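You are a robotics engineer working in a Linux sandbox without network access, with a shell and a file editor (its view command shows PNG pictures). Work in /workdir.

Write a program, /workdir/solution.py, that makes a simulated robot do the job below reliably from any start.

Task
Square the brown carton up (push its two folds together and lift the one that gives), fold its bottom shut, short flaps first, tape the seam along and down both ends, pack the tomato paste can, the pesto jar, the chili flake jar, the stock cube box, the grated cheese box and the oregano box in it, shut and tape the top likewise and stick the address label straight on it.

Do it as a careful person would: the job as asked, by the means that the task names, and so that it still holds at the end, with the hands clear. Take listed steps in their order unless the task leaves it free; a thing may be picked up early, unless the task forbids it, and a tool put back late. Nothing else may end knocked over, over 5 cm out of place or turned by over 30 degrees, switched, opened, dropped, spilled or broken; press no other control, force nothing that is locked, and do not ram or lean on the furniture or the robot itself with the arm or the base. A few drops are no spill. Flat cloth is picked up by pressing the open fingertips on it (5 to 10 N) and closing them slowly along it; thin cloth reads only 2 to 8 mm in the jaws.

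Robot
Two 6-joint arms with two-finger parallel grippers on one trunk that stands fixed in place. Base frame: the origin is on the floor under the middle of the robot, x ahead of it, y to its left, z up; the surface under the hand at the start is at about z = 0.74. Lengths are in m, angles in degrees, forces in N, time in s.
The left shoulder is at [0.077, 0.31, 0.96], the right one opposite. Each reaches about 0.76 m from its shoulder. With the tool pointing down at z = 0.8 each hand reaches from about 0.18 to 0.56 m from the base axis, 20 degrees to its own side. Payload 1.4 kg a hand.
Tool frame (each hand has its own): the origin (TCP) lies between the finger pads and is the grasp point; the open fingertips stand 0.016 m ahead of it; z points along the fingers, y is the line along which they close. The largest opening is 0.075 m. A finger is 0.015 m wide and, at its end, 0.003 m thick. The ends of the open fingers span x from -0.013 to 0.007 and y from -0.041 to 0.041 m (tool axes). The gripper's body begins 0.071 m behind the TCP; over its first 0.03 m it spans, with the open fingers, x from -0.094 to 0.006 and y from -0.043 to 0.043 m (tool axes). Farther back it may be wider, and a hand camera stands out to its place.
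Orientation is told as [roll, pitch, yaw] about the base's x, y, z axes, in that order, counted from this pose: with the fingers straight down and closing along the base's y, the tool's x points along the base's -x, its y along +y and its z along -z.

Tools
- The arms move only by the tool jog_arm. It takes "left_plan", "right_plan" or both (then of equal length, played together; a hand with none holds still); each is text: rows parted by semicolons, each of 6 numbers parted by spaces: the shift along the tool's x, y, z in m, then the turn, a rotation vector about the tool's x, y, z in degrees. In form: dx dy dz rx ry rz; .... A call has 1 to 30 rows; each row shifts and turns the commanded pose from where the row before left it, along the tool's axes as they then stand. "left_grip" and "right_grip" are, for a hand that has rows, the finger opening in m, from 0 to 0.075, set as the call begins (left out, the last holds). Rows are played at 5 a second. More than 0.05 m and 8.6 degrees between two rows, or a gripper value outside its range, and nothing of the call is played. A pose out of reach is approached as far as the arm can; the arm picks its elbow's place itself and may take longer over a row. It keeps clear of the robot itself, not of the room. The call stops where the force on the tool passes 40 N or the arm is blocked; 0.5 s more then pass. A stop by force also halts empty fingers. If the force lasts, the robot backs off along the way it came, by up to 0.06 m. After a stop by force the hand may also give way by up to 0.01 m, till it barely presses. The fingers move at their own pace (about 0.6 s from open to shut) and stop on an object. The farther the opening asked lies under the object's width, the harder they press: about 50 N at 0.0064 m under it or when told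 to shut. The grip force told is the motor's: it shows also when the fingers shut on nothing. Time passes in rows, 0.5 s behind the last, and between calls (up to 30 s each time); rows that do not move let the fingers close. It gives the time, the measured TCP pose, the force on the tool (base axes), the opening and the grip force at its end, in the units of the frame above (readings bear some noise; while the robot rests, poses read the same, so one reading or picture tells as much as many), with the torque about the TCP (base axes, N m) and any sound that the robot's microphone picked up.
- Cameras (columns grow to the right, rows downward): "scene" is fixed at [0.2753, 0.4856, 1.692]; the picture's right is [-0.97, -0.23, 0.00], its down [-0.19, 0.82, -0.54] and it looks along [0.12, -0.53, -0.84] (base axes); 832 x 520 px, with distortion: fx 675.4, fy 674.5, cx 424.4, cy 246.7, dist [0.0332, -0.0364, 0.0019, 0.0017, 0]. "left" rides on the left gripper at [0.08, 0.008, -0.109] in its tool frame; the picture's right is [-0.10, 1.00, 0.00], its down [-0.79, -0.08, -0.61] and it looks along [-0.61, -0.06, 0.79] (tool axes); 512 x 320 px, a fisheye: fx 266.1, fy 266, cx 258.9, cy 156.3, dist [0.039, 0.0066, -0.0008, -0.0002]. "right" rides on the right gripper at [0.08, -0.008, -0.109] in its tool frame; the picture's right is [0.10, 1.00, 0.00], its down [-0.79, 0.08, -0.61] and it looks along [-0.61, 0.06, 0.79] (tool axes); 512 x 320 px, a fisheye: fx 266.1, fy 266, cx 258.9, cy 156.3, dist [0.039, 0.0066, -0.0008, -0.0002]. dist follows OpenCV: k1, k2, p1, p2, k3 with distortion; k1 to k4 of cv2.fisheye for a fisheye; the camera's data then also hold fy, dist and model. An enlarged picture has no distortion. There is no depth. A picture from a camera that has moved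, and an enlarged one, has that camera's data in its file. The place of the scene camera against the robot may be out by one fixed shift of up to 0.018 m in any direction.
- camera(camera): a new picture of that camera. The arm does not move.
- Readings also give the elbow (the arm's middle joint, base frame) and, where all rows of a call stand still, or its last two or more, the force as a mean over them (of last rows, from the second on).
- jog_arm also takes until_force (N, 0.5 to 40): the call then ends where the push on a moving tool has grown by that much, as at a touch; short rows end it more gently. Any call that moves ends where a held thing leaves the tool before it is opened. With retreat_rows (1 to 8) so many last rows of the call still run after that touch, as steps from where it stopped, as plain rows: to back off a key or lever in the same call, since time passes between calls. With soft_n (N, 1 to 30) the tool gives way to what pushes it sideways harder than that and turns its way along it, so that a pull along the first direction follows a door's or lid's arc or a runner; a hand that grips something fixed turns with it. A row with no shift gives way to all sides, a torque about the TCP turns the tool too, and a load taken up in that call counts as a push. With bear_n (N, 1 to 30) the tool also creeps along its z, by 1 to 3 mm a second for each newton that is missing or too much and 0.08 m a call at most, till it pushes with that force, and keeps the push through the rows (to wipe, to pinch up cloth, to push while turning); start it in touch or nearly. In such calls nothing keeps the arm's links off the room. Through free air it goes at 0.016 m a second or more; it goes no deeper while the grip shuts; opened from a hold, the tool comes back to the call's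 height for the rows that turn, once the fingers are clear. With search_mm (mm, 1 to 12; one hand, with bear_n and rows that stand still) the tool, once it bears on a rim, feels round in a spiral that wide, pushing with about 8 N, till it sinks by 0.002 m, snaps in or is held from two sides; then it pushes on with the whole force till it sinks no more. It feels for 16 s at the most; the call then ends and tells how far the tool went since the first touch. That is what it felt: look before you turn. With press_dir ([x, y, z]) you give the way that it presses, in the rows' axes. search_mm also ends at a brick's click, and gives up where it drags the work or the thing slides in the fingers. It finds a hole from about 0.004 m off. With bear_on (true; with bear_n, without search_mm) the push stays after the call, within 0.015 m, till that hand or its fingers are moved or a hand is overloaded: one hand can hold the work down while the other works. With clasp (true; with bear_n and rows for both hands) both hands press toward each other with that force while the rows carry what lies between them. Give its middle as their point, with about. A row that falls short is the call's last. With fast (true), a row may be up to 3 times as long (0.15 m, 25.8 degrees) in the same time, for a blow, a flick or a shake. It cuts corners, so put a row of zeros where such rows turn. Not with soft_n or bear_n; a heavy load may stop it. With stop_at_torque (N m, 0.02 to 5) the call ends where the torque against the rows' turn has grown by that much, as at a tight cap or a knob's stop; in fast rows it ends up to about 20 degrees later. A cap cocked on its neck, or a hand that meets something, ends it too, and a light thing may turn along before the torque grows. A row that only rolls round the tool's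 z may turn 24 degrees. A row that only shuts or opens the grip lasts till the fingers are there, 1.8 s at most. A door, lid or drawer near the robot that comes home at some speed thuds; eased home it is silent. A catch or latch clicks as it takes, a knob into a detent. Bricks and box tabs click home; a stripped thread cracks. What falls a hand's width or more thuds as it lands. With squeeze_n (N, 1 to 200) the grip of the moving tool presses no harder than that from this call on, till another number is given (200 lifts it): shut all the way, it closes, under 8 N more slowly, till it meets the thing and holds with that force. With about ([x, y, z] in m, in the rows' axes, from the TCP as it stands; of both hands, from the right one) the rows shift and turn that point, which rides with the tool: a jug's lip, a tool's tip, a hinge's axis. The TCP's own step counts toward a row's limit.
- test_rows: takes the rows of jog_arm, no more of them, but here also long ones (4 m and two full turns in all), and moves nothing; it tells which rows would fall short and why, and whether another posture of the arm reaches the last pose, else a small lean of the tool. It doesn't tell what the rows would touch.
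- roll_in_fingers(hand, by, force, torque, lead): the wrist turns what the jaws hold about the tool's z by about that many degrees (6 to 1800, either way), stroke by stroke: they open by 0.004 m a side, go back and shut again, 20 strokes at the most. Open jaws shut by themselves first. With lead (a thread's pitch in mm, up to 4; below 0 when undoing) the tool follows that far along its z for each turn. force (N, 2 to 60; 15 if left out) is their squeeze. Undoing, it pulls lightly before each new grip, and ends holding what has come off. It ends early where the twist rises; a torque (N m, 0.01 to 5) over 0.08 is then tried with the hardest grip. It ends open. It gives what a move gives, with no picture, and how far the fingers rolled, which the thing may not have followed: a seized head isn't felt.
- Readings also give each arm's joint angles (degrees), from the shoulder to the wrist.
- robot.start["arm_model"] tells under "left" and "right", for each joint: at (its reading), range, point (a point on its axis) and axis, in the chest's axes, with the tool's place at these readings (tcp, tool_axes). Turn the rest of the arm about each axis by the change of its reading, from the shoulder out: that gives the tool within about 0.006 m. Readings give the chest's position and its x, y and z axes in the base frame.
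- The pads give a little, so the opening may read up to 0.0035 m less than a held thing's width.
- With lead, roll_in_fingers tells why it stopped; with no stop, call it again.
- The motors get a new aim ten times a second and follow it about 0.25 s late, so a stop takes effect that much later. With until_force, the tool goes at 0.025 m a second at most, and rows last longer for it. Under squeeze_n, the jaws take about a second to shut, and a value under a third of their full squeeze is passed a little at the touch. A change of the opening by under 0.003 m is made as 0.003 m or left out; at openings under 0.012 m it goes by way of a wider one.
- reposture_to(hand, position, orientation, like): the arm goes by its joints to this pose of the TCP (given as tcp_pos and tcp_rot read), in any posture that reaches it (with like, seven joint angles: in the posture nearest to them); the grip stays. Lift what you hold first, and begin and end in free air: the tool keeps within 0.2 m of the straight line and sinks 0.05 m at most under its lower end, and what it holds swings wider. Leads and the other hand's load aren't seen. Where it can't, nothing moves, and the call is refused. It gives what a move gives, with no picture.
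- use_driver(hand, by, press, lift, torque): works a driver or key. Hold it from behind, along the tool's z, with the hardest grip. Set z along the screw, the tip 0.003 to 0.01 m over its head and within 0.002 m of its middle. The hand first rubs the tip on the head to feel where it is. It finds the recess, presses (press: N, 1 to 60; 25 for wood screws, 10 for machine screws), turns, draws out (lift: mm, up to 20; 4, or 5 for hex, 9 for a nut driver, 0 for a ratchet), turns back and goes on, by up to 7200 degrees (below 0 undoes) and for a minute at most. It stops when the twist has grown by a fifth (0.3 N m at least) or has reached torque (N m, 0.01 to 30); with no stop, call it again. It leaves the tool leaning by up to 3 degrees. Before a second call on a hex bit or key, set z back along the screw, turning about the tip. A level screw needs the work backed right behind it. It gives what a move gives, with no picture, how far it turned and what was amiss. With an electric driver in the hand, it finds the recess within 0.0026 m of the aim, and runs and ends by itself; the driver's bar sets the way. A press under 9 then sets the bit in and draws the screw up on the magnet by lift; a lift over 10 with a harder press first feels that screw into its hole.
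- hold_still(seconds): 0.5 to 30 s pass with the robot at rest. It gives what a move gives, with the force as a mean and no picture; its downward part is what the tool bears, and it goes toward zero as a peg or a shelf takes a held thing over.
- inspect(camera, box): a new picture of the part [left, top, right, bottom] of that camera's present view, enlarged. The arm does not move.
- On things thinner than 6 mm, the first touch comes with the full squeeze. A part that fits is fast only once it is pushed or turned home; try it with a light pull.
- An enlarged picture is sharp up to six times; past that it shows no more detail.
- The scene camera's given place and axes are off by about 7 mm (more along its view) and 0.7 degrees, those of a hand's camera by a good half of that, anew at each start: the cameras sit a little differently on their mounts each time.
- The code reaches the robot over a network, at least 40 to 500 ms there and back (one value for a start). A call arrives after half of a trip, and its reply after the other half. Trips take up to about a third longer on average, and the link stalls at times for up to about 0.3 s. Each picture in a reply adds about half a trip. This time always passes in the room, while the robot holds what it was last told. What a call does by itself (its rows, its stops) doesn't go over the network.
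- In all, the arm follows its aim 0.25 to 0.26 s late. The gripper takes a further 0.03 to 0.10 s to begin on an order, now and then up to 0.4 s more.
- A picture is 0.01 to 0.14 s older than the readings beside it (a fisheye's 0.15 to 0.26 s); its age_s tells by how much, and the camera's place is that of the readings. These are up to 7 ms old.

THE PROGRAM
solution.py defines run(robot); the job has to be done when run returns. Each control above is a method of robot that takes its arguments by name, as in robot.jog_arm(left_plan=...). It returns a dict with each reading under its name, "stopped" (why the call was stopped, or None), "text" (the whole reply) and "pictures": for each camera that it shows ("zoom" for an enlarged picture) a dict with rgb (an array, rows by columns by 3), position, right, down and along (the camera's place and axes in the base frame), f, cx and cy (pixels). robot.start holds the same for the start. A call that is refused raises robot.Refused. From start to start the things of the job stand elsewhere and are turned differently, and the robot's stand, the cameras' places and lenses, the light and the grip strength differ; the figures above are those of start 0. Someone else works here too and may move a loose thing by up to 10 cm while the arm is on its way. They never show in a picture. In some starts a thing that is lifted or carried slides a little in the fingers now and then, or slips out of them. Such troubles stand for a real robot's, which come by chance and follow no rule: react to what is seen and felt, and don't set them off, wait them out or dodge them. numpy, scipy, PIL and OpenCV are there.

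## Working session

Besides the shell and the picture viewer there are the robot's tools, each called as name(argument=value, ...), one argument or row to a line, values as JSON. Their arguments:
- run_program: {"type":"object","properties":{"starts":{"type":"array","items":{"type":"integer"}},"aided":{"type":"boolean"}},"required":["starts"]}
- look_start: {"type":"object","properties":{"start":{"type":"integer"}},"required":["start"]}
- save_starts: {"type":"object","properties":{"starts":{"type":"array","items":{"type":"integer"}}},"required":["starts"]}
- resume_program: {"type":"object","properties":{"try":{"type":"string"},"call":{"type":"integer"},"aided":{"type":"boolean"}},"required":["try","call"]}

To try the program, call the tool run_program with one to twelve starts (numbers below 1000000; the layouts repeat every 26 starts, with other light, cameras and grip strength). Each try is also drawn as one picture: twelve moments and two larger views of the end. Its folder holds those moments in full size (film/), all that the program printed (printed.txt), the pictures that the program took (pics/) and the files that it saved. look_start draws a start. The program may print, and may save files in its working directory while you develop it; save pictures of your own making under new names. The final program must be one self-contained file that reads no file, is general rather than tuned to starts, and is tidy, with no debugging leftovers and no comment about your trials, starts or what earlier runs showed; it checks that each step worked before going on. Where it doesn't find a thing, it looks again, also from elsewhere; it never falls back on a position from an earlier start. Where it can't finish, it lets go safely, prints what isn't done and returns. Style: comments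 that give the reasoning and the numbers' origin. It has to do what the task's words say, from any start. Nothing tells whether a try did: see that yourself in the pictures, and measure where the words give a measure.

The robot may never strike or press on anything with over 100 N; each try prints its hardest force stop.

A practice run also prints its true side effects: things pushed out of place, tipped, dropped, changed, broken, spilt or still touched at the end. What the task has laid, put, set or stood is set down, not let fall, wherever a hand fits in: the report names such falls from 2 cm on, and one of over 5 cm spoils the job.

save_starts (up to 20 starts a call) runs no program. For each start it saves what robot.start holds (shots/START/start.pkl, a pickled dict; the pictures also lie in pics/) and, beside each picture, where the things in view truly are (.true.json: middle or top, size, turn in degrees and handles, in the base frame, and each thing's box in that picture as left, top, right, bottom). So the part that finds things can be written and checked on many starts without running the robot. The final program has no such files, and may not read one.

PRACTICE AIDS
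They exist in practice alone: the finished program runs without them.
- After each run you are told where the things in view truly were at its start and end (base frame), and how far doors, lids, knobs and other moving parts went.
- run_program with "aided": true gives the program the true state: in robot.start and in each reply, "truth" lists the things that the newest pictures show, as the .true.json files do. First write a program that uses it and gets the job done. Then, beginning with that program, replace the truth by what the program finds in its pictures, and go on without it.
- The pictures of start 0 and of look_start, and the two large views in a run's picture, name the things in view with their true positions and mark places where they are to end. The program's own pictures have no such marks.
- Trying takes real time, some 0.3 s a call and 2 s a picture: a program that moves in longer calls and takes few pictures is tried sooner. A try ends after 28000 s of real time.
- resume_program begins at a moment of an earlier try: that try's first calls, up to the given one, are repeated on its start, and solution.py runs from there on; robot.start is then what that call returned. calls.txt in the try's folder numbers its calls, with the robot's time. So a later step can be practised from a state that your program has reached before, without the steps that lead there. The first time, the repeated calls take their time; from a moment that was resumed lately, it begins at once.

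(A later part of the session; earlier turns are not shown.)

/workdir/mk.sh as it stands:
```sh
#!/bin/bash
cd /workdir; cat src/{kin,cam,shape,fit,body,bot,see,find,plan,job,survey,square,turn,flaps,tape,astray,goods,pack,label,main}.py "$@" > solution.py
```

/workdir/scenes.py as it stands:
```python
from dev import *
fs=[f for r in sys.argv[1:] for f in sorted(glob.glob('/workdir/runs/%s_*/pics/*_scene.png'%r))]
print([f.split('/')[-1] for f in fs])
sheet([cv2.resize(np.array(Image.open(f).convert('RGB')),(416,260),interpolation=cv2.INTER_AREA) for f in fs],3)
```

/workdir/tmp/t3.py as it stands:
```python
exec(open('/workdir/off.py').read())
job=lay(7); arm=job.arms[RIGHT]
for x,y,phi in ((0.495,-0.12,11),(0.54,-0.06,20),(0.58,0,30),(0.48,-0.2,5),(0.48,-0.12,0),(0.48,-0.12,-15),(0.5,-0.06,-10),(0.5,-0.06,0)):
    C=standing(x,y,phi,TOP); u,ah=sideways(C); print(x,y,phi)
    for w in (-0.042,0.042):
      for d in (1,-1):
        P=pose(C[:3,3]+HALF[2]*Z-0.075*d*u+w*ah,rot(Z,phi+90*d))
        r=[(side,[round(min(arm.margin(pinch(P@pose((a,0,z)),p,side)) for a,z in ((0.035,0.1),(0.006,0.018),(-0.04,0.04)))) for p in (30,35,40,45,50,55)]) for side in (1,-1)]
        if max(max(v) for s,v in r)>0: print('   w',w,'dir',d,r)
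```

resume_program(
  try="142_start319",
  call=230,
  aided=true,
)

```text
start 319: the program ran to its end; ended at 572 s after 43 calls; force stops 0; side effects: none; picture: runs/143_start319/film.png
truly, at the start (base frame, m): brown carton middle [0.451, -0.115, 0.742], turned -85.0 degrees; tomato paste can middle [0.545, 0.136, 0.78], turned 83.0 degrees; brown carton inside top [0.407, -0.119, 0.828], turned -85.0 degrees; pesto jar middle [0.447, 0.14, 0.782], turned 88.0 degrees; chili flake jar middle [0.349, 0.143, 0.784], turned 93.0 degrees; stock cube box middle [0.548, 0.236, 0.764], turned 87.0 degrees; grated cheese box middle [0.45, 0.24, 0.778], turned 92.0 degrees; oregano box middle [0.352, 0.243, 0.774], turned 86.0 degrees; address label middle [0.608, -0.493, 0.815], turned -89.0 degrees; brown carton front bottom flap middle [0.357, -0.123, 0.742], turned to 0.0 degrees (shut 90.0, open 0.0); brown carton left bottom flap middle [0.358, -0.088, 0.749], turned to 0.0 degrees (shut 90.0, open 0.0); brown carton back bottom flap middle [0.373, -0.293, 0.752], turned to 0.0 degrees (shut 90.0, open 0.0); brown carton left wall middle [0.448, -0.08, 0.749], turned to 2.0 degrees (shut 90.0, open 0.0); brown carton back wall middle [0.467, -0.284, 0.752], turned to 178.0 degrees (shut 90.0, open 0.0); brown carton left top flap middle [0.537, -0.072, 0.749], turned to 0.0 degrees (shut 90.0, open 0.0); brown carton front top flap middle [0.544, -0.106, 0.742], turned to 0.0 degrees (shut 90.0, open 0.0)
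truly, at the end (base frame, m): brown carton middle [0.382, -0.155, 0.876], turned -52.0 degrees; tomato paste can middle [0.545, 0.136, 0.78], turned 83.0 degrees; brown carton inside top [0.451, -0.102, 0.921], turned -52.0 degrees; pesto jar middle [0.447, 0.14, 0.782], turned 88.0 degrees; chili flake jar middle [0.349, 0.143, 0.784], turned 93.0 degrees; stock cube box middle [0.548, 0.236, 0.764], turned 87.0 degrees; grated cheese box middle [0.45, 0.24, 0.778], turned 92.0 degrees; address label middle [0.608, -0.493, 0.815], turned -89.0 degrees; brown carton front bottom flap middle [0.41, -0.134, 0.953], turned to 52.9 degrees (shut 90.0, open 0.0); brown carton right bottom flap middle [0.502, -0.165, 0.924], turned to 88.7 degrees (shut 90.0, open 0.0); brown carton right wall middle [0.527, -0.2, 0.876], turned to 88.3 degrees (shut 90.0, open 0.0); packing board middle [0.403, -0.628, 0.744], turned -90.0 degrees; brown carton front top flap middle [0.382, -0.155, 0.783], turned to -0.1 degrees (shut 90.0, open 0.0); goods board middle [0.448, 0.19, 0.744], turned 88.0 degrees; brown carton back bottom flap middle [0.495, -0.073, 0.953], turned to 52.8 degrees (shut 90.0, open 0.0); brown carton left bottom flap middle [0.403, -0.042, 0.923], turned to 90.3 degrees (shut 90.0, open 0.0)
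truly, parts that move: brown carton front bottom flap turns from 90 (shut) to 0 (open) degrees: 0 at the start, 0 to 53.1 on the way, 52.9 at the end; brown carton left bottom flap turns from 90 (shut) to 0 (open) degrees: 0 at the start, 0 to 90.6 on the way, 90.3 at the end; brown carton back bottom flap turns from 90 (shut) to 0 (open) degrees: 0 at the start, 0 to 53.1 on the way, 52.8 at the end; brown carton left wall turns from 90 (shut) to 0 (open) degrees: 2 at the start, 2 to 88.3 on the way, 88.3 at the end; brown carton back wall turns from 90 (shut) to 0 (open) degrees: 178 at the start, 91.7 to 178 on the way, 91.7 at the end; brown carton left top flap turns from 90 (shut) to 0 (open) degrees: 0 at the start, 0 to 0.1 on the way, 0.1 at the end; brown carton front top flap turns from 90 (shut) to 0 (open) degrees: 0 at the start, -0.1 to 0 on the way, -0.1 at the end; brown carton right bottom flap turns from 90 (shut) to 0 (open) degrees: 88.8 at the start, 88.7 to 88.8 on the way, 88.7 at the end
```

```bash
cd /workdir && cat runs/143*/out.txt | cut -c1-300; ./mk.sh exp/dev2.py exp/t3.py
```

```text
resume 142_start319/ck_476.20_0.4258.pkl 1.36
[tape 81][tape 114]239 GUN 766,-482,781 108,-16,-105
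239 bring_gun_nearer (0.455,-0.102,37.9) 0
Backing off: the arms find no way to do it
251 LOOK82 114,114 k1 455,-104,38 sh88 52,87,54,90/-1,-0,1,-2 
[tape 122][tape 141]260 GUN 765,-484,780 110,-18,-116
260 bring_gun_nearer (0.455,-0.104,37.9) 0
Backing off: the arms find no way to do it
271 LOOK85 128,128 k1 455,-104,38 sh88 53,87,54,90/-1,-0,1,-2 
BACK [ 0.765 -0.484  0.78 ] 110.39338565659394 None
```

resume_program(
  try="139_start284",
  call=191,
  aided=true,
)

```text
start 284: the program ran to its end; ended at 412 s after 5 calls; force stops 0; side effects: none; picture: runs/144_start284/film.png
truly, at the start (base frame, m): brown carton middle [0.39, 0.01, 0.742], turned -90.0 degrees; tomato paste can middle [0.317, 0.31, 0.78], turned -95.0 degrees; brown carton inside top [0.345, 0.01, 0.828], turned -90.0 degrees; pesto jar middle [0.415, 0.31, 0.782], turned -90.0 degrees; chili flake jar middle [0.513, 0.31, 0.784], turned -85.0 degrees; stock cube box middle [0.317, 0.21, 0.764], turned -91.0 degrees; grated cheese box middle [0.415, 0.21, 0.778], turned -86.0 degrees; oregano box middle [0.513, 0.21, 0.774], turned -92.0 degrees; address label middle [0.504, -0.395, 0.815], turned -90.0 degrees; brown carton back bottom flap middle [0.296, -0.16, 0.752], turned to 0.0 degrees (shut 90.0, open 0.0); goods board middle [0.415, 0.26, 0.744], turned -90.0 degrees; brown carton front bottom flap middle [0.296, 0.01, 0.742], turned to 0.0 degrees (shut 90.0, open 0.0); brown carton left bottom flap middle [0.3, 0.045, 0.749], turned to 0.0 degrees (shut 90.0, open 0.0); brown carton back wall middle [0.39, -0.16, 0.752], turned to 178.0 degrees (shut 90.0, open 0.0); brown carton left wall middle [0.39, 0.045, 0.749], turned to 2.0 degrees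 (shut 90.0, open 0.0); brown carton left top flap middle [0.48, 0.045, 0.749], turned to 0.0 degrees (shut 90.0, open 0.0)
truly, at the end (base frame, m): brown carton middle [0.374, -0.172, 0.876], turned -56.0 degrees; tomato paste can middle [0.317, 0.31, 0.78], turned -95.0 degrees; brown carton inside top [0.446, -0.124, 0.921], turned -56.0 degrees; pesto jar middle [0.415, 0.31, 0.782], turned -90.0 degrees; chili flake jar middle [0.513, 0.31, 0.784], turned -85.0 degrees; stock cube box middle [0.317, 0.21, 0.764], turned -91.0 degrees; grated cheese box middle [0.415, 0.21, 0.778], turned -86.0 degrees; oregano box middle [0.513, 0.21, 0.774], turned -92.0 degrees; address label middle [0.504, -0.395, 0.815], turned -90.0 degrees; red tape gun middle [0.32, -0.485, 0.778], turned 90.0 degrees; brown carton front bottom flap middle [0.403, -0.153, 0.953], turned to 53.1 degrees (shut 90.0, open 0.0); packing board middle [0.32, -0.485, 0.744], turned -90.0 degrees; brown carton right wall middle [0.513, -0.224, 0.876], turned to 91.3 degrees (shut 90.0, open 0.0); label feeder middle [0.53, -0.395, 0.777], turned -90.0 degrees; goods board middle [0.415, 0.26, 0.744], turned -90.0 degrees; brown carton front top flap middle [0.374, -0.172, 0.783], turned to 0.0 degrees (shut 90.0, open 0.0)
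truly, parts that move: brown carton back bottom flap turns from 90 (shut) to 0 (open) degrees: 0 at the start, 0 to 90.3 on the way, 53.1 at the end; brown carton front bottom flap turns from 90 (shut) to 0 (open) degrees: 0 at the start, 0 to 90.3 on the way, 53.1 at the end; brown carton left bottom flap turns from 90 (shut) to 0 (open) degrees: 0 at the start, -1.1 to 146.1 on the way, 88.6 at the end; brown carton back wall turns from 90 (shut) to 0 (open) degrees: 178 at the start, 45 to 178 on the way, 88.7 at the end; brown carton left wall turns from 90 (shut) to 0 (open) degrees: 2 at the start, 2 to 135 on the way, 91.3 at the end; brown carton left top flap turns from 90 (shut) to 0 (open) degrees: 0 at the start, 0 to 0 on the way, 0 at the end; brown carton back top flap turns from 90 (shut) to 0 (open) degrees: 0 at the start, 0 to 7.1 on the way, 2.3 at the end; brown carton front top flap turns from 90 (shut) to 0 (open) degrees: 0 at the start, -4 to 6.2 on the way, 0 at the end
```

```bash
cd /workdir && cat runs/144*/out.txt | cut -c1-300; export PYTHONPATH=$PYTHONPATH:/workdir; python3 scenes.py 143 144
```

```text
resume 139_start284/ck_402.30_0.4021.pkl 0.40
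[tape 71]FAILED ValueError('operands could not be broadcast together with shapes (3,) (4,4) ') rot:47 < handle_grip:2294 < take_gun:2375 < run:3513 < run:3451
['272_scene.png', '273_scene.png', '295_scene.png', '317_scene.png']
```

```bash
cd /workdir && md5sum tmp/final_136.py solution.py && cat exp/t3.py && cat exp/t4.py && cat exp/dev2.py && cat mk.sh final.sh
```

```text
5f3e673a3fcb80c5d16fa0772ffdcf11  tmp/final_136.py
dc56c419126ee588a548032ccdd6465b  solution.py
@guarded
def run(robot):
    job=load(robot); job.__dict__.pop('gun_fallen',0); bot=job.bot; right=job.arms[RIGHT]
    rng=np.random.default_rng(len(glob_runs()))
    for k in range(4):
        look_at_gun(job)
        if least_tilt(right,job.gun): job.gun_home=job.gun if job.gun_home is None else job.gun_home; shift_gun(job,nearer_place(job)); look_at_gun(job)
        job.park(*HANDS); take_gun(job,handle_grip())
        bot.move({RIGHT:[shifted(job.gun,GUN_LIFT*Z)]},step=0.01)
        T=roller_keys(job.carton)[0][0].T
        share=rng.uniform(0.6,0.9); play=Bot.play
        def p(self,aims,grips=None,**o):
            Bot.play=play; q=aims[RIGHT]; i=int(len(q)*share)
            play(self,{RIGHT:q[:i]}); print('DROP',share,mm(right.tool()[:3,3])); play(self,{RIGHT:q[i:]},{RIGHT:0.03})
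        Bot.play=p
        try: job.travel({RIGHT:T})
        except Trouble as t: print(t)
        job.withdraw(); job.look_at_carton(); bot.picture('scene'); save(job,'fallen')
        for j in range(2):
            if tried(job,lambda: empty_hands(job) or True): break
            job.withdraw(); job.look_at_carton()
        else: return
        job.park(*HANDS); bot.picture('scene'); print('BACK',job.gun[:3,3],yaw_of(job.gun),bot.now.get('red tape gun',{}).get('centre'))
def glob_runs():
    import glob; return glob.glob('/workdir/runs/*')
@guarded
def run(robot):
    job=load(robot); bot=job.bot
    if job.gun_astray is None: job.gun_astray=vec(0.6,-0.33)
    for j in range(2):
        if tried(job,lambda: empty_hands(job) or True): break
        job.withdraw(); job.look_at_carton()
    job.park(*HANDS); bot.picture('scene'); print('BACK',job.gun[:3,3],yaw_of(job.gun),bot.now.get('red tape gun',{}).get('centre'))


# ---------------- dev helpers ----------------
import pickle, builtins, time, sys, json, traceback
np.set_printoptions(precision=3,suppress=True,linewidth=200)
def print(*a,**k):
    with open('out.txt','a') as f: builtins.print(*a,file=f,**k)
def mm(v,k=1000): return ','.join('%d'%round(x*k) for x in v)
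_call=Bot.call
def _logged(self,name,**k):
    r=_call(self,name,**k); self.n=getattr(self,'n',0)+1
    if not hasattr(self,'truth'): self.truth={t['name']:t for t in self.robot.start.get('truth',[])}
    if 'truth' in r: self.now={t['name']:t for t in r['truth']}; self.truth.update(self.now)
    for a in r:
        if 'reach' in a or 'short' in a: print('   !',self.n,a,r[a])
        elif ('sound' in a or 'heard' in a) and 'rip' not in str(r[a]): print('<%d %s>'%(self.n,str(r[a])[:24]),end='')
    if r.get('stopped'): print('   STOP',self.n,r['stopped'][:70]); self.stop={a:b for a,b in r.items() if a!='pictures'}
    return r
Bot.call=_logged
def true_state(job,near):
    """True carton (aided runs) as a Carton, tilt off that rest, from the newest truth."""
    T=getattr(job.bot,'now',{}); sh=near.shear; flaps=dict(near.flaps); names=[]
    if 'brown carton back wall' in T: sh=180-T['brown carton back wall']['now']
    for n in ('left wall','right wall'):
        if 'brown carton '+n in T: sh=T['brown carton '+n]['now']
    for w in WALLS:
        names.append('brown carton'+('' if w=='front' else ' %s wall'%w))
        for e,n in ((-1,'bottom'),(1,'top')):
            names.append('brown carton %s %s flap'%(w,n))
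            if names[-1] in T and 'now' in T[names[-1]]: flaps[w,e]=T[names[-1]]['now']
    if sum(n in T for n in names)<3: return None
    def res(x):
        P=carton_panels(near.T@small_pose(x*[1,1,1,100,100,100]),sh,flaps)
        return np.concatenate([p[0][:3,3]-T[n]['centre'] for n,p in zip(names,P) if n in T]+[x*1e-3])
    F=near.T@small_pose(least_squares(res,np.zeros(6)).x*[1,1,1,100,100,100])
    C=Carton((*F[:2,3],math.degrees(math.atan2(-F[0,0],F[1,0]))),near.turns,sh,flaps)
    return C,np.linalg.norm(rotvec(F[:3,:3]@C.T[:3,:3].T))
def state(C): return 'k%d %s,%.0f sh%.0f '%(C.turns,mm(C.place[:2]),C.place[2],C.shear)+'/'.join(','.join('%.0f'%C.angle(w,e) for w in WALLS) for e in (BOTTOM,TOP))
def off(C,t):
    if not t: return ''
    d=np.abs(np.r_[(C.place-t[0].place)*(170,170,.5),(C.shear-t[0].shear)/4,[(C.angle(*f)-t[0].angle(*f))/9 for f in FLAPS],t[1]/3])
    return '| TRUE '+state(t[0])+' t%.0f'%t[1] if d.max()>1 else ''
def exerted(arm,at=None):
    at=arm.goal.at if at is None else at
    J=jacobian(arm.hand,arm.q,apply(forward(arm.hand,arm.q),at))[:3]; w=vec(.1,.1,.1,1,1,1)
    tau=STIFFNESS*np.radians(arm.aim-arm.q)
    if arm.weight: tau=tau-arm.weight[0]*jacobian(arm.hand,arm.q,apply(forward(arm.hand,arm.q),arm.weight[1]))[2]
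    return np.linalg.lstsq(J.T*w[:,None],tau*w,rcond=None)[0]
VERBOSE=set()
def short(a):
    if isinstance(a,float): return '%.3g'%a
    if isinstance(a,dict): return '{'+' '.join(short(v) for v in a.values())+'}'
    if isinstance(a,(list,tuple,np.ndarray)): return '('+','.join(short(v) for v in a)+')'
    return str(a)
def keep_views(job,views,tag):
    pickle.dump(([{a:b for a,b in v.__dict__.items() if a not in('smooth','screens')} for v in views],getattr(job.bot,'now',None)),open('views_%04d_%s.pkl'%(job.bot.n,tag),'wb'))
def trace(what,job,*a):
    if what=='glance': print('[glance %s %d d%s]'%(a[0][:5],100*a[1],mm(a[2][:2])),end=''); return
    n=job.n if what=='steer' else job.bot.n
    if what=='steer' and 'steer' in VERBOSE: print(' '.join(mm(job.arms[h].miss(k))+'F'+mm(exerted(job.arms[h]),1) for h,k in zip(*a)),end=' | ')
    if what=='note': print(n,*map(short,a))
    if what=='found':
        name,score,T=a; t=job.bot.truth.get({'label':'address label','gun board':'packing board'}.get(name,name))
        print('[%s %d%s]'%(name.split()[0],100*score,' e'+mm(T[:2,3]-t['centre'][:2]) if t else ''),end='')
    if what=='carton':
        fits,views=a; _,sh,C=fits[0]; keep_views(job,views,'carton'); t=true_state(job,C)
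        print(n,'LOOK%d'%(100*sh),mm([f[0] for f in fits],1),state(C),off(C,t))
    if what=='goods' and job.fall is not None: keep_views(job,a[0],'goods'); pickle.dump(a[1:],open('goods_%04d.pkl'%n,'wb')); save(job,'fall')
    if what=='fallen': keep_views(job,a[0],'fallen'); print(n,'GUN',mm(job.gun[:3,3]),mm(Rotation.from_matrix(job.gun[:3,:3]@np.diag([1.,-1,-1])).as_euler('ZYX',degrees=True),1))
    if what=='over':
        views,sh,C=a; keep_views(job,views,'over'); pickle.dump((job.carton.place,job.carton.shear,job.carton.flaps),open('over_%04d.pkl'%n,'wb')); print('[over %d d%s]'%(100*sh,mm((C.place-job.carton.place)*(1,1,.001))),end='')
    if what=='spy' and 'spy' in VERBOSE:
        t=true_state(job,job.carton); print(n,'  spy',state(t[0])+' t%.0f'%t[1] if t else '',' '.join(mm(r.miss()) for r in job.arms.values()))
class _P(pickle.Pickler):
    def persistent_id(self,o): return 'C:'+o.__name__ if isinstance(o,type) and globals().get(o.__name__) is o and o.__module__==Job.__module__ else None
class _U(pickle.Unpickler):
    def persistent_load(self,p): return globals()[p[2:]]
def save(job,name):
    r,rep=job.bot.robot,job.bot.reply; job.bot.robot=None; job.bot.reply={k:v for k,v in rep.items() if k!='pictures'}
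    with open('ck_%.2f_%.4f.pkl'%(rep['t'],rep['left_tcp_pos'][0]),'wb') as f: _P(f).dump(job)
    job.bot.robot,job.bot.reply=r,rep; print('== %s: call %d t %.0f cpu %.0f'%(name,job.bot.n,rep['t'],time.process_time()))
def load(robot):
    import glob
    t,x=robot.start['t'],robot.start['left_tcp_pos'][0]
    if t==0: job=Job(robot); job.stage=0
    else:
        def d(f): a=f.split('ck_')[1][:-4].split('_'); return abs(float(a[0])-t)+300*abs(float(a[1])-x)
        f=min(sorted(glob.glob('/workdir/runs/*/ck_*.*_*.pkl'))[::-1],key=d); print('resume',f[14:],'%.2f'%d(f))
        job=_U(open(f,'rb')).load(); job.bot.robot=robot; job.bot.n0=job.bot.n; job.bot.__dict__.setdefault('rips',0); job.__dict__.setdefault('doubted',{}); job.__dict__.setdefault('setbacks',[]); job.__dict__.setdefault('taken',None); job.__dict__.setdefault('fall',None); job.__dict__.setdefault('gun_astray',None); job.packed={n:(F if isinstance(F,tuple) else (F,half_of(n))) for n,F in job.packed.items()}
    JOB[0]=job
    return job
def guarded(f):
    def run(robot):
        try: f(robot)
        except Exception as e: print('FAILED',repr(e)[:200],' < '.join('%s:%d'%(f.name,f.lineno) for f in traceback.extract_tb(e.__traceback__)[::-1][:7]))
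    return run
def split_calls(when,rows=2,spy=True):
    """From now on, calls for which when(n) holds are sent a few rows at a time, with the readings printed."""
    play=Bot.play
    def parts(self,aims,grips=None,**o):
        if not when(self): return play(self,aims,grips,**o)
        for i in range(0,max(map(len,aims.values())),rows):
            play(self,{h:q[i:i+rows] for h,q in aims.items()},grips,**o)
            s=' '.join('%s %s F%s R%s'%(h[0],mm(apply(self.arms[h].tool(),self.arms[h].goal.at)),mm(exerted(self.arms[h]),1),mm(self.reply[h+'_wrist_force'],1)) for h in aims)
            t=spy and true_state(JOB[0],JOB[0].carton)
            print('   ',i,s,state(t[0])[:22]+' t%.0f'%t[1] if t else '')
    Bot.play=parts
JOB=[None]
def go_on(robot,last=99):
    job=load(robot); S=stages(job)
    while job.stage<=min(last,len(S)-1):
        name,done,attempt=S[job.stage]; was=job.bot.__dict__.get('n')
        CHANCE.bit_generator.state=np.random.default_rng(0).bit_generator.state
        if not accomplish(job,done,attempt): print('GAVE UP',name); return job
        job.stage+=1
        if job.bot.n!=was: save(job,'%d %s'%(job.stage-1,name))
    job.park(*HANDS); print('END'); return job
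_play0=Bot.play
def _play1(self,aims,grips=None,**o):
    was={h:self.arms[h].aim for h in aims}
    try: return _play0(self,aims,grips,**o)
    except Trouble as t:
        if not hasattr(self,'stop'): raise
        import re
        m=re.search(r'row (\d+)',str(t)); i=int(m.group(1)) if m else 1
        for h,q in aims.items():
            q=[was[h]]+q
            print('    ',h[0],len(q)-1,'rows; aims',*[mm(a,1) for a in q[max(i-2,0):i+1]],'read',mm(self.stop[h+'_joint angles'],1),'tcp',mm(self.stop[h+'_tcp_pos']),'F',mm(self.stop[h+'_wrist_force'],1),'from',mm(q[0],1))
        raise
Bot.play=_play1
def load_from(robot,run,stage):
    """A stage's checkpoint, with the arms as they stand now."""
    import glob
    job=next(j for j in (_U(open(f,'rb')).load() for f in glob.glob('/workdir/runs/%s/ck_*.pkl'%run)) if j.stage==stage)
    job.bot.robot=robot; job.__dict__.setdefault('doubted',{}); job.__dict__.setdefault('setbacks',[]); job.__dict__.setdefault('gun_astray',None); JOB[0]=job
    job.bot.call('hold_still',seconds=0.5); job.bot.regain(*HANDS)
    return job
_travel0=Bot.travel
def _centres(bot): return {n:np.array(t['centre']) for n,t in getattr(bot,'now',{}).items() if 'centre' in t and 'flap' not in n}
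def _travel1(self,goals,*a,**k):
    if getattr(self,'inside',0): return _travel0(self,goals,*a,**k)
    was,n0=_centres(self),self.__dict__.get('n'); self.inside=1
    try: return _travel0(self,goals,*a,**k)
    finally:
        self.inside=0; now=_centres(self); held=any(r.load is not None for r in self.arms.values())
        d=[(np.linalg.norm(now[n]-was[n]),n) for n in was if n in now and ('carton' in n or not held)]
        if d and max(d)[0]>0.006: print('   BUMP',n0,max(d)[1][-16:],'%d'%(1000*max(d)[0]),'<'.join(f.name for f in traceback.extract_stack()[-2:-6:-1]))
Bot.travel=_travel1
#!/bin/bash
cd /workdir; cat src/{kin,cam,shape,fit,body,bot,see,find,plan,job,survey,square,turn,flaps,tape,astray,goods,pack,label,main}.py "$@" > solution.py
#!/bin/bash
# the final build: no dev lines
cd /workdir; cat src/{kin,cam,shape,fit,body,bot,see,find,plan,job,survey,square,turn,flaps,tape,astray,goods,pack,label,main}.py | grep -v '#D$' > tmp/final.py
python3 - <<'P'
import ast,re,collections,builtins
s=open('/workdir/tmp/final.py').read(); t=ast.parse(s)
loads=collections.Counter(n.id for n in ast.walk(t) if isinstance(n,ast.Name) and isinstance(n.ctx,ast.Load))
attrs=collections.Counter(n.attr for n in ast.walk(t) if isinstance(n,ast.Attribute) and isinstance(n.ctx,ast.Load))
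top=[]
for n in t.body:
    if isinstance(n,(ast.FunctionDef,ast.ClassDef)): top.append(n.name)
    if isinstance(n,ast.Assign): top+=[m.id for x in n.targets for m in ast.walk(x) if isinstance(m,ast.Name)]
    if isinstance(n,(ast.Import,ast.ImportFrom)): top+=[(a.asname or a.name).split('.')[0] for a in n.names]
print('unused top:',[n for n in top if not loads[n]]); print('twice:',[n for n,c in collections.Counter(top).items() if c>1])
print('unused methods/attrs:',sorted({f.name for c in t.body if isinstance(c,ast.ClassDef) for f in c.body if isinstance(f,ast.FunctionDef) and not attrs[f.name] and f.name[0]!='_'}|{n.attr for n in ast.walk(t) if isinstance(n,ast.Attribute) and isinstance(n.ctx,ast.Store) and not attrs[n.attr]}))
stores={n.id for n in ast.walk(t) if isinstance(n,ast.Name) and isinstance(n.ctx,ast.Store)}|{n.arg for n in ast.walk(t) if isinstance(n,ast.arg)}|{n.name for n in ast.walk(t) if isinstance(n,(ast.FunctionDef,ast.ExceptHandler))}|set(top)
print('undefined:',[n for n in loads if n not in stores and not hasattr(builtins,n)])
for f in ast.walk(t):
    if isinstance(f,ast.FunctionDef):
        l={n.id for n in ast.walk(f) if isinstance(n,ast.Name) and isinstance(n.ctx,ast.Load)}
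        u=[n.id for n in ast.walk(f) if isinstance(n,ast.Name) and isinstance(n.ctx,ast.Store) and n.id not in l and n.id!='_']+[a.arg for a in f.args.args if a.arg not in l and a.arg!='self']
        if u: print('unused in',f.name,u)
L=s.split('\n'); print(len(L),'lines; longest',max(map(len,L)),'; over 140:',sum(len(l)>140 for l in L),'over 130:',sum(len(l)>130 for l in L),'over 120:',sum(len(l)>120 for l in L))
print('blank-line faults:',[i+1 for i,l in enumerate(L) if re.match(r'(def|class|@)',l) and i>2 and not L[i-1].startswith(('@','#')) and (L[i-1] or L[i-2] or not L[i-3])])
P
```

```bash
cd /workdir && cat src/astray.py && cat src/main.py
```

```text
def gun_marks():
    """Points in the gun's frame, and how much it speaks for a pose if they look red, or like the tape."""
    def round_handle(y, z):
        return [(x, a * y, ROLL[2] + b * z) for x in np.linspace(-0.094, 0.014, 6) for a in (-1, 1) for b in (-1, 1)]

    def round_roll(radius, depths, angles=range(0, 360, 30)):
        return [ROLL + rot(Z, angle) @ vec(radius, 0, z) for angle in angles for z in depths]

    groups = [(round_handle(0.008, 0.012), 1, 0), (round_handle(0.016, 0.021), -0.4, 0),
              ([(-0.112, y, ROLL[2]) for y in (-0.005, 0.005)], -0.15, 0), (round_roll(0.028, [-0.026]), 0.4, 0),
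              (round_roll(0.05, (-0.022, 0.008)), 0, 0.7), (round_roll(0.063, (-0.022, 0.008), range(150, 331, 30)), 0, -0.3)]
    return (np.vstack([points for points, _, _ in groups]),
            np.vstack([np.tile(vec(red, tape) / len(points), (len(points), 1)) for points, red, tape in groups]))


def on_table(states):
    """Frames of the gun for rows of x, y, height over the table, and yaw, pitch and roll from lying as it should."""
    R = Rotation.from_euler('ZYX', states[:, 3:] + (0, 0, 180), degrees=True).as_matrix()
    lowest = (R[:, 2] @ GUN[:, :3].T - GUN[:, 3]).min(1)
    return poses(np.column_stack([states[:, :2], TABLE + states[:, 2] - lowest]), R)


def find_fallen_gun(views):
    """Score (what the two best views give it) and frame of the gun, on whichever side or edge it has come to rest."""
    (marks, weights), spread = gun_marks(), (0.012, 0.012, 0.008, 10, 10, 20)
    maps = [np.dstack([likeness(view.smooth, colour) for colour in (RED, TAPE)]).astype(np.float32) for view in views]

    def scores(states):
        F = on_table(states)
        points = marks @ F[:, :3, :3].transpose(0, 2, 1) + F[:, None, :3, 3]
        each = [(view.sample(view.project(points), colours) * weights).sum((1, 2)) for view, colours in zip(views, maps)]
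        return np.sum(each, 0), np.sort(each, 0)[-2:].mean(0)

    # Each guess puts a red part of the gun where a view shows red.  On its roll the gun is pitched by 22 degrees.
    spots = []
    for view, colours in zip(views, maps):
        rays = view.rays(np.argwhere(colours[..., 0] > 0.6)[:, ::-1])
        spots.append(view.T[:2, 3] + (rays[:, :2] * (TABLE + 0.04 - view.T[2, 3]) / rays[:, 2:])[rays[:, 2] < -0.2])
    spots, count, best = np.vstack(spots), 12000, (0.0, None)
    for pitch, roll in ((0, 0), (0, 180), (-22, -90), (-6, 90)) if len(spots) else ():
        states = np.tile(vec(0, 0, 0, 0, pitch, roll), (count, 1))
        states[:, 3] = CHANCE.uniform(-180, 180, count)
        red = CHANCE.choice(marks[weights[:, 0] > 0], count)
        states[:, :2] = CHANCE.choice(spots, count) - np.einsum('nij,nj->ni', on_table(states)[:, :2, :3], red)
        _, state = fittest(lambda tries: scores(tries)[0], states, spread, count, 0.5)
        best = max(best, fittest(lambda tries: scores(tries)[0], state, spread, 2000), key=first)
    return (0.0, None) if best[1] is None else (scores(best[1][None])[1][0], on_table(best[1][None])[0])


def grip_merit(F, grip, obstacles, arm):
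    """How much room joints and hand have for that grip on the gun at F (1 is ample)."""
    merit, own = gun_margin(arm, F, grip) / 8, list(gun_solids(F).values())[1:]
    for h in (0, 0.04, OVER_GUN) if merit > 0 else ():
        balls = arm_balls(RIGHT, shifted(F @ grip, h * off_handle(F, grip)), 0.06)
        merit = min(merit, clearance(balls, obstacles) / 0.015, clearance(balls, own) / 0.006,
                    1 + clearance(balls, [TABLE_TOP]) / 0.015)
    return merit


def way_stations(job, obstacles):
    """Costs and frames of the places where the gun can be laid: its own, and those near it that have room."""
    home, costs, frames = job.gun_home, [0.0], [job.gun_home]
    for x, y, turn in itertools.product((-0.04, 0, 0.04), np.arange(0, 0.26, 0.05), range(-180, 180, 15)):
        F = shifted(turned(home, Z, turn, apply(home, ROLL)), (x, y, 0))
        if apply(F, ROLL)[0] > job.table_edge + 0.07 and clearance(carried(GUN, F), obstacles) > 0.02:
            costs.append(0.5 + abs(x) + y + abs(turn) / 120)
            frames.append(F)
    return np.array(costs), np.array(frames)


def way_station(arm, grip, lean, stations, obstacles):
    """Cost and frame of the best of them for that grip.  A hand cannot lean by more than 50 degrees so near the
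    table; so a gun that was found on its edge or upside down is set down on a slant, and tips over from there."""
    options = []
    rolls = np.unique(np.clip(lean, -vec(50, 35), vec(50, 35)) - lean)
    for roll in rolls[np.abs(rolls) <= 105]:        # from any more it would fall back on its wrong side
        D = handle_grip(lean=roll)
        rise = (apply(D, GUN[:, :3])[:, 2] + GUN[:, 3]).max() - (GUN[:, 2] + GUN[:, 3]).max()
        frames = stations[1] @ shifted(D, -rise * Z)
        reached = joint_margin(inverse(RIGHT, frames @ grip)) > 5
        options += zip(stations[0][reached] + abs(roll) / 25, frames[reached])
    return next(((cost, F) for cost, F in sorted(options, key=first)[:60] if grip_merit(F, grip, obstacles, arm) > AMPLE),
                (np.inf, None))


def bring_gun_nearer(job, carton):
    """Pick up the gun as it lies, and lay it in its place or on the way there."""
    def oddity(stance):
        tilt, lean, turn, back = stance
        return abs(tilt) / 60 + abs(wrap(lean, 90)) / 45 + turn / 900 + 10 * back

    arm, obstacles = job.arms[RIGHT], TRUNK + job.others('gun board', *GUN_PARTS) + carton.panels
    stances = sorted(itertools.product(range(-45, 61, 15), range(-180, 180, 15), (0, 180), (0, 0.03, 0.055)), key=oddity)
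    grips, stations = np.array([handle_grip(*stance) for stance in stances]), way_stations(job, obstacles)
    best = (np.inf, 0.0, None, None)
    for i in np.nonzero((joint_margin(inverse(RIGHT, job.gun @ grips)) > 2) & ((job.gun @ grips)[:, 2, 2] < -0.35))[0]:
        merit = min(grip_merit(job.gun, grips[i], obstacles, arm), 1) if oddity(stances[i]) < best[0] else 0
        if merit > 0:
            cost, F = way_station(arm, grips[i], stances[i][1], stations, obstacles)
            best = min(best, (oddity(stances[i]) + cost + 4 * (1 - merit), merit, stances[i], F), key=first)
    _, merit, stance, station = best
    yield merit
    yield
    trace('note', job, 'grip', stance, merit, 'to', station[:3, 3], yaw_of(station), -station[2, 2])  #D
    grip = handle_grip(*stance)
    job.travel({RIGHT: shifted(job.gun @ grip, OVER_GUN * off_handle(job.gun, grip))}, {RIGHT: 0.06})
    grip_gun(job, grip)
    job.gun, job.gun_astray = station, station[:2, 3]
    job.bot.move({RIGHT: [eased(arm.goal, GUN_LIFT * Z)]}, step=0.01)
    trace('note', job, 'gap lifted', arm.gap)  #D
    lay_gun_back(job)


def retrieve_gun(job):
    """Find the gun that has slipped out of the fingers, and bring it back to its board, if need be by stages."""
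    if job.gun_home is None:
        job.gun_home = job.gun
    for _ in range(6):
        views, near = [job.bot.picture('scene')], job.gun_astray
        views += job.look(RIGHT, area(near - 0.15, near + 0.15, TABLE + 0.05), 2)
        F = job.search(RIGHT, 'tape gun', views, area((job.table_edge, -0.7), (job.table_edge + 0.5, 0.1), TABLE + 0.05),
                       lambda: find_fallen_gun(views), 0.45)
        job.gun_astray, points = F[:2, 3], apply(F, GUN[:, :3])
        views = views[1:] + job.look(RIGHT, points, 2, distance=0.25, earlier=views[1:])
        job.gun = job.search(RIGHT, 'tape gun', views, points, lambda: find_fallen_gun(views), 0.6)
        trace('fallen', job, views)  #D
        job.things.update(gun_solids(job.gun))
        if stride(job.gun, job.gun_home, 0.025, 15) < 1:
            job.gun, job.gun_astray, job.gun_home = job.gun_home, None, None
            return
        job.do(bring_gun_nearer, [(0.42, 0.0, 0)])
    raise Trouble('the tape gun does not get back to its board')


def stages(job):
    """The job in order: each step's name, a check whether it is done, and a try at it.

    The places named (x, y, phi) are the middles of the regions in which the arms reach all that the step needs.
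    """
    def rests(turns):
        return lambda: job.carton.turns == turns

    def folded(walls, end, angle):
        return lambda: min(job.carton.angle(wall, end) for wall in walls) > angle

    def lane(x):
        return [(x, job.carton.place[1], 0)]

    def by_the_goods():
        return [(job.table_edge + 0.06, 0.05, 0)]

    return [
        ('find the things', lambda: 'clutter' not in job.things, lambda: survey(job)),
        ('open the carton', lambda: job.carton.shear > 45, lambda: job.do(opening, lane(0.5))),
        ('stand it bottom up', rests(1), lambda: turn_on(job, [(0.42, -0.06, 0)])),
        ('square it', lambda: abs(job.carton.shear - 90) < 7, lambda: job.do(twist_square, [(0.42, -0.06, 0)])),
        # The short flaps have to spring back to about level, or the long ones would jam on them.
        ('fold the short bottom flaps', folded(SHORT, BOTTOM, 78),
         lambda: job.do(fold, [(0.42, -0.06, 0)], SHORT, BOTTOM, 147)),
        ('fold the long bottom flaps', folded(LONG, BOTTOM, 42),
         lambda: job.do(fold, [(0.45, -0.11, 36)], LONG, BOTTOM, 90)),
        ('tape the bottom', lambda: is_sealed(job, BOTTOM),
         lambda: seal(job, BOTTOM, [(0.47, -0.12, 30), (0.46, -0.11, 10), (0.48, -0.07, 38)])),
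        ('lay it on its back', rests(2), lambda: turn_on(job, lane(0.52))),
        ('stand it on its bottom', rests(3), lambda: turn_on(job, by_the_goods())),
        *(('pack the ' + name, lambda name=name: name in job.packed, lambda: pack(job, by_the_goods())) for name in GOODS),
        ('fold the short top flaps', folded(SHORT, TOP, 55), lambda: job.do(fold, [(0.42, -0.06, 22)], SHORT, TOP, 107)),
        ('fold the long top flaps', folded(LONG, TOP, 42), lambda: job.do(close_top, [(0.44, -0.06, 26)])),
        ('tape the top', lambda: is_sealed(job, TOP), lambda: seal(job, TOP, [(0.5, -0.135, 8), (0.535, -0.08, 18)])),
        ('put the tape gun back', lambda: job.gun_home is None, lambda: return_gun(job)),
        ('stick the label on', lambda: job.label_skew is not None, lambda: label_carton(job, [(0.48, -0.1, 0)]))]


def empty_hands(job):
    """Put what a hand still carries back where it was taken, and the gun also if it has fallen."""
    if job.arms[LEFT].weight:
        name, T = job.taken
        put(job, name, job.things[name], T)
    if job.arms[RIGHT].weight:
        lay_gun_back(job)
    if job.gun_astray is not None:
        retrieve_gun(job)


def tried(job, action):
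    """The action's result, or None after a mishap.  A ValueError comes from a fit that had nothing to go on."""
    try:
        return bool(action())
    except (Trouble, job.bot.robot.Refused, ValueError) as trouble:
        print('Backing off:', trouble)
        if isinstance(trouble, ValueError): print('FAILED', traceback.format_exc()[-400:])  #D
        return None


def accomplish(job, done, attempt):
    """Try a step till it is seen to be done; after a mishap get clear and see how the carton stands."""
    def one_try():
        if outcome is None:
            job.withdraw()
            if 'clutter' not in job.things:
                job.look_at_carton()
        empty_hands(job)
        if done():
            return True
        attempt()
        empty_hands(job)
        return done()

    outcome, job.setbacks = False, []
    for _ in range(7):
        outcome = tried(job, one_try)
        if outcome:
            return True
        if job.carton:
            job.setbacks.append(job.carton.place)
    return False


def run(robot):
    job = Job(robot)
    todo = stages(job)
    while todo and accomplish(job, *todo[0][1:]):
        del todo[0]
    if todo:
        tried(job, job.withdraw)
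        tried(job, lambda: empty_hands(job))
    tried(job, lambda: job.park(*HANDS))
    if todo:
        print('Not done:', ', '.join(name for name, _, _ in todo))
    else:
        print('All done; the label lies %.0f degrees off straight.' % job.label_skew)
```

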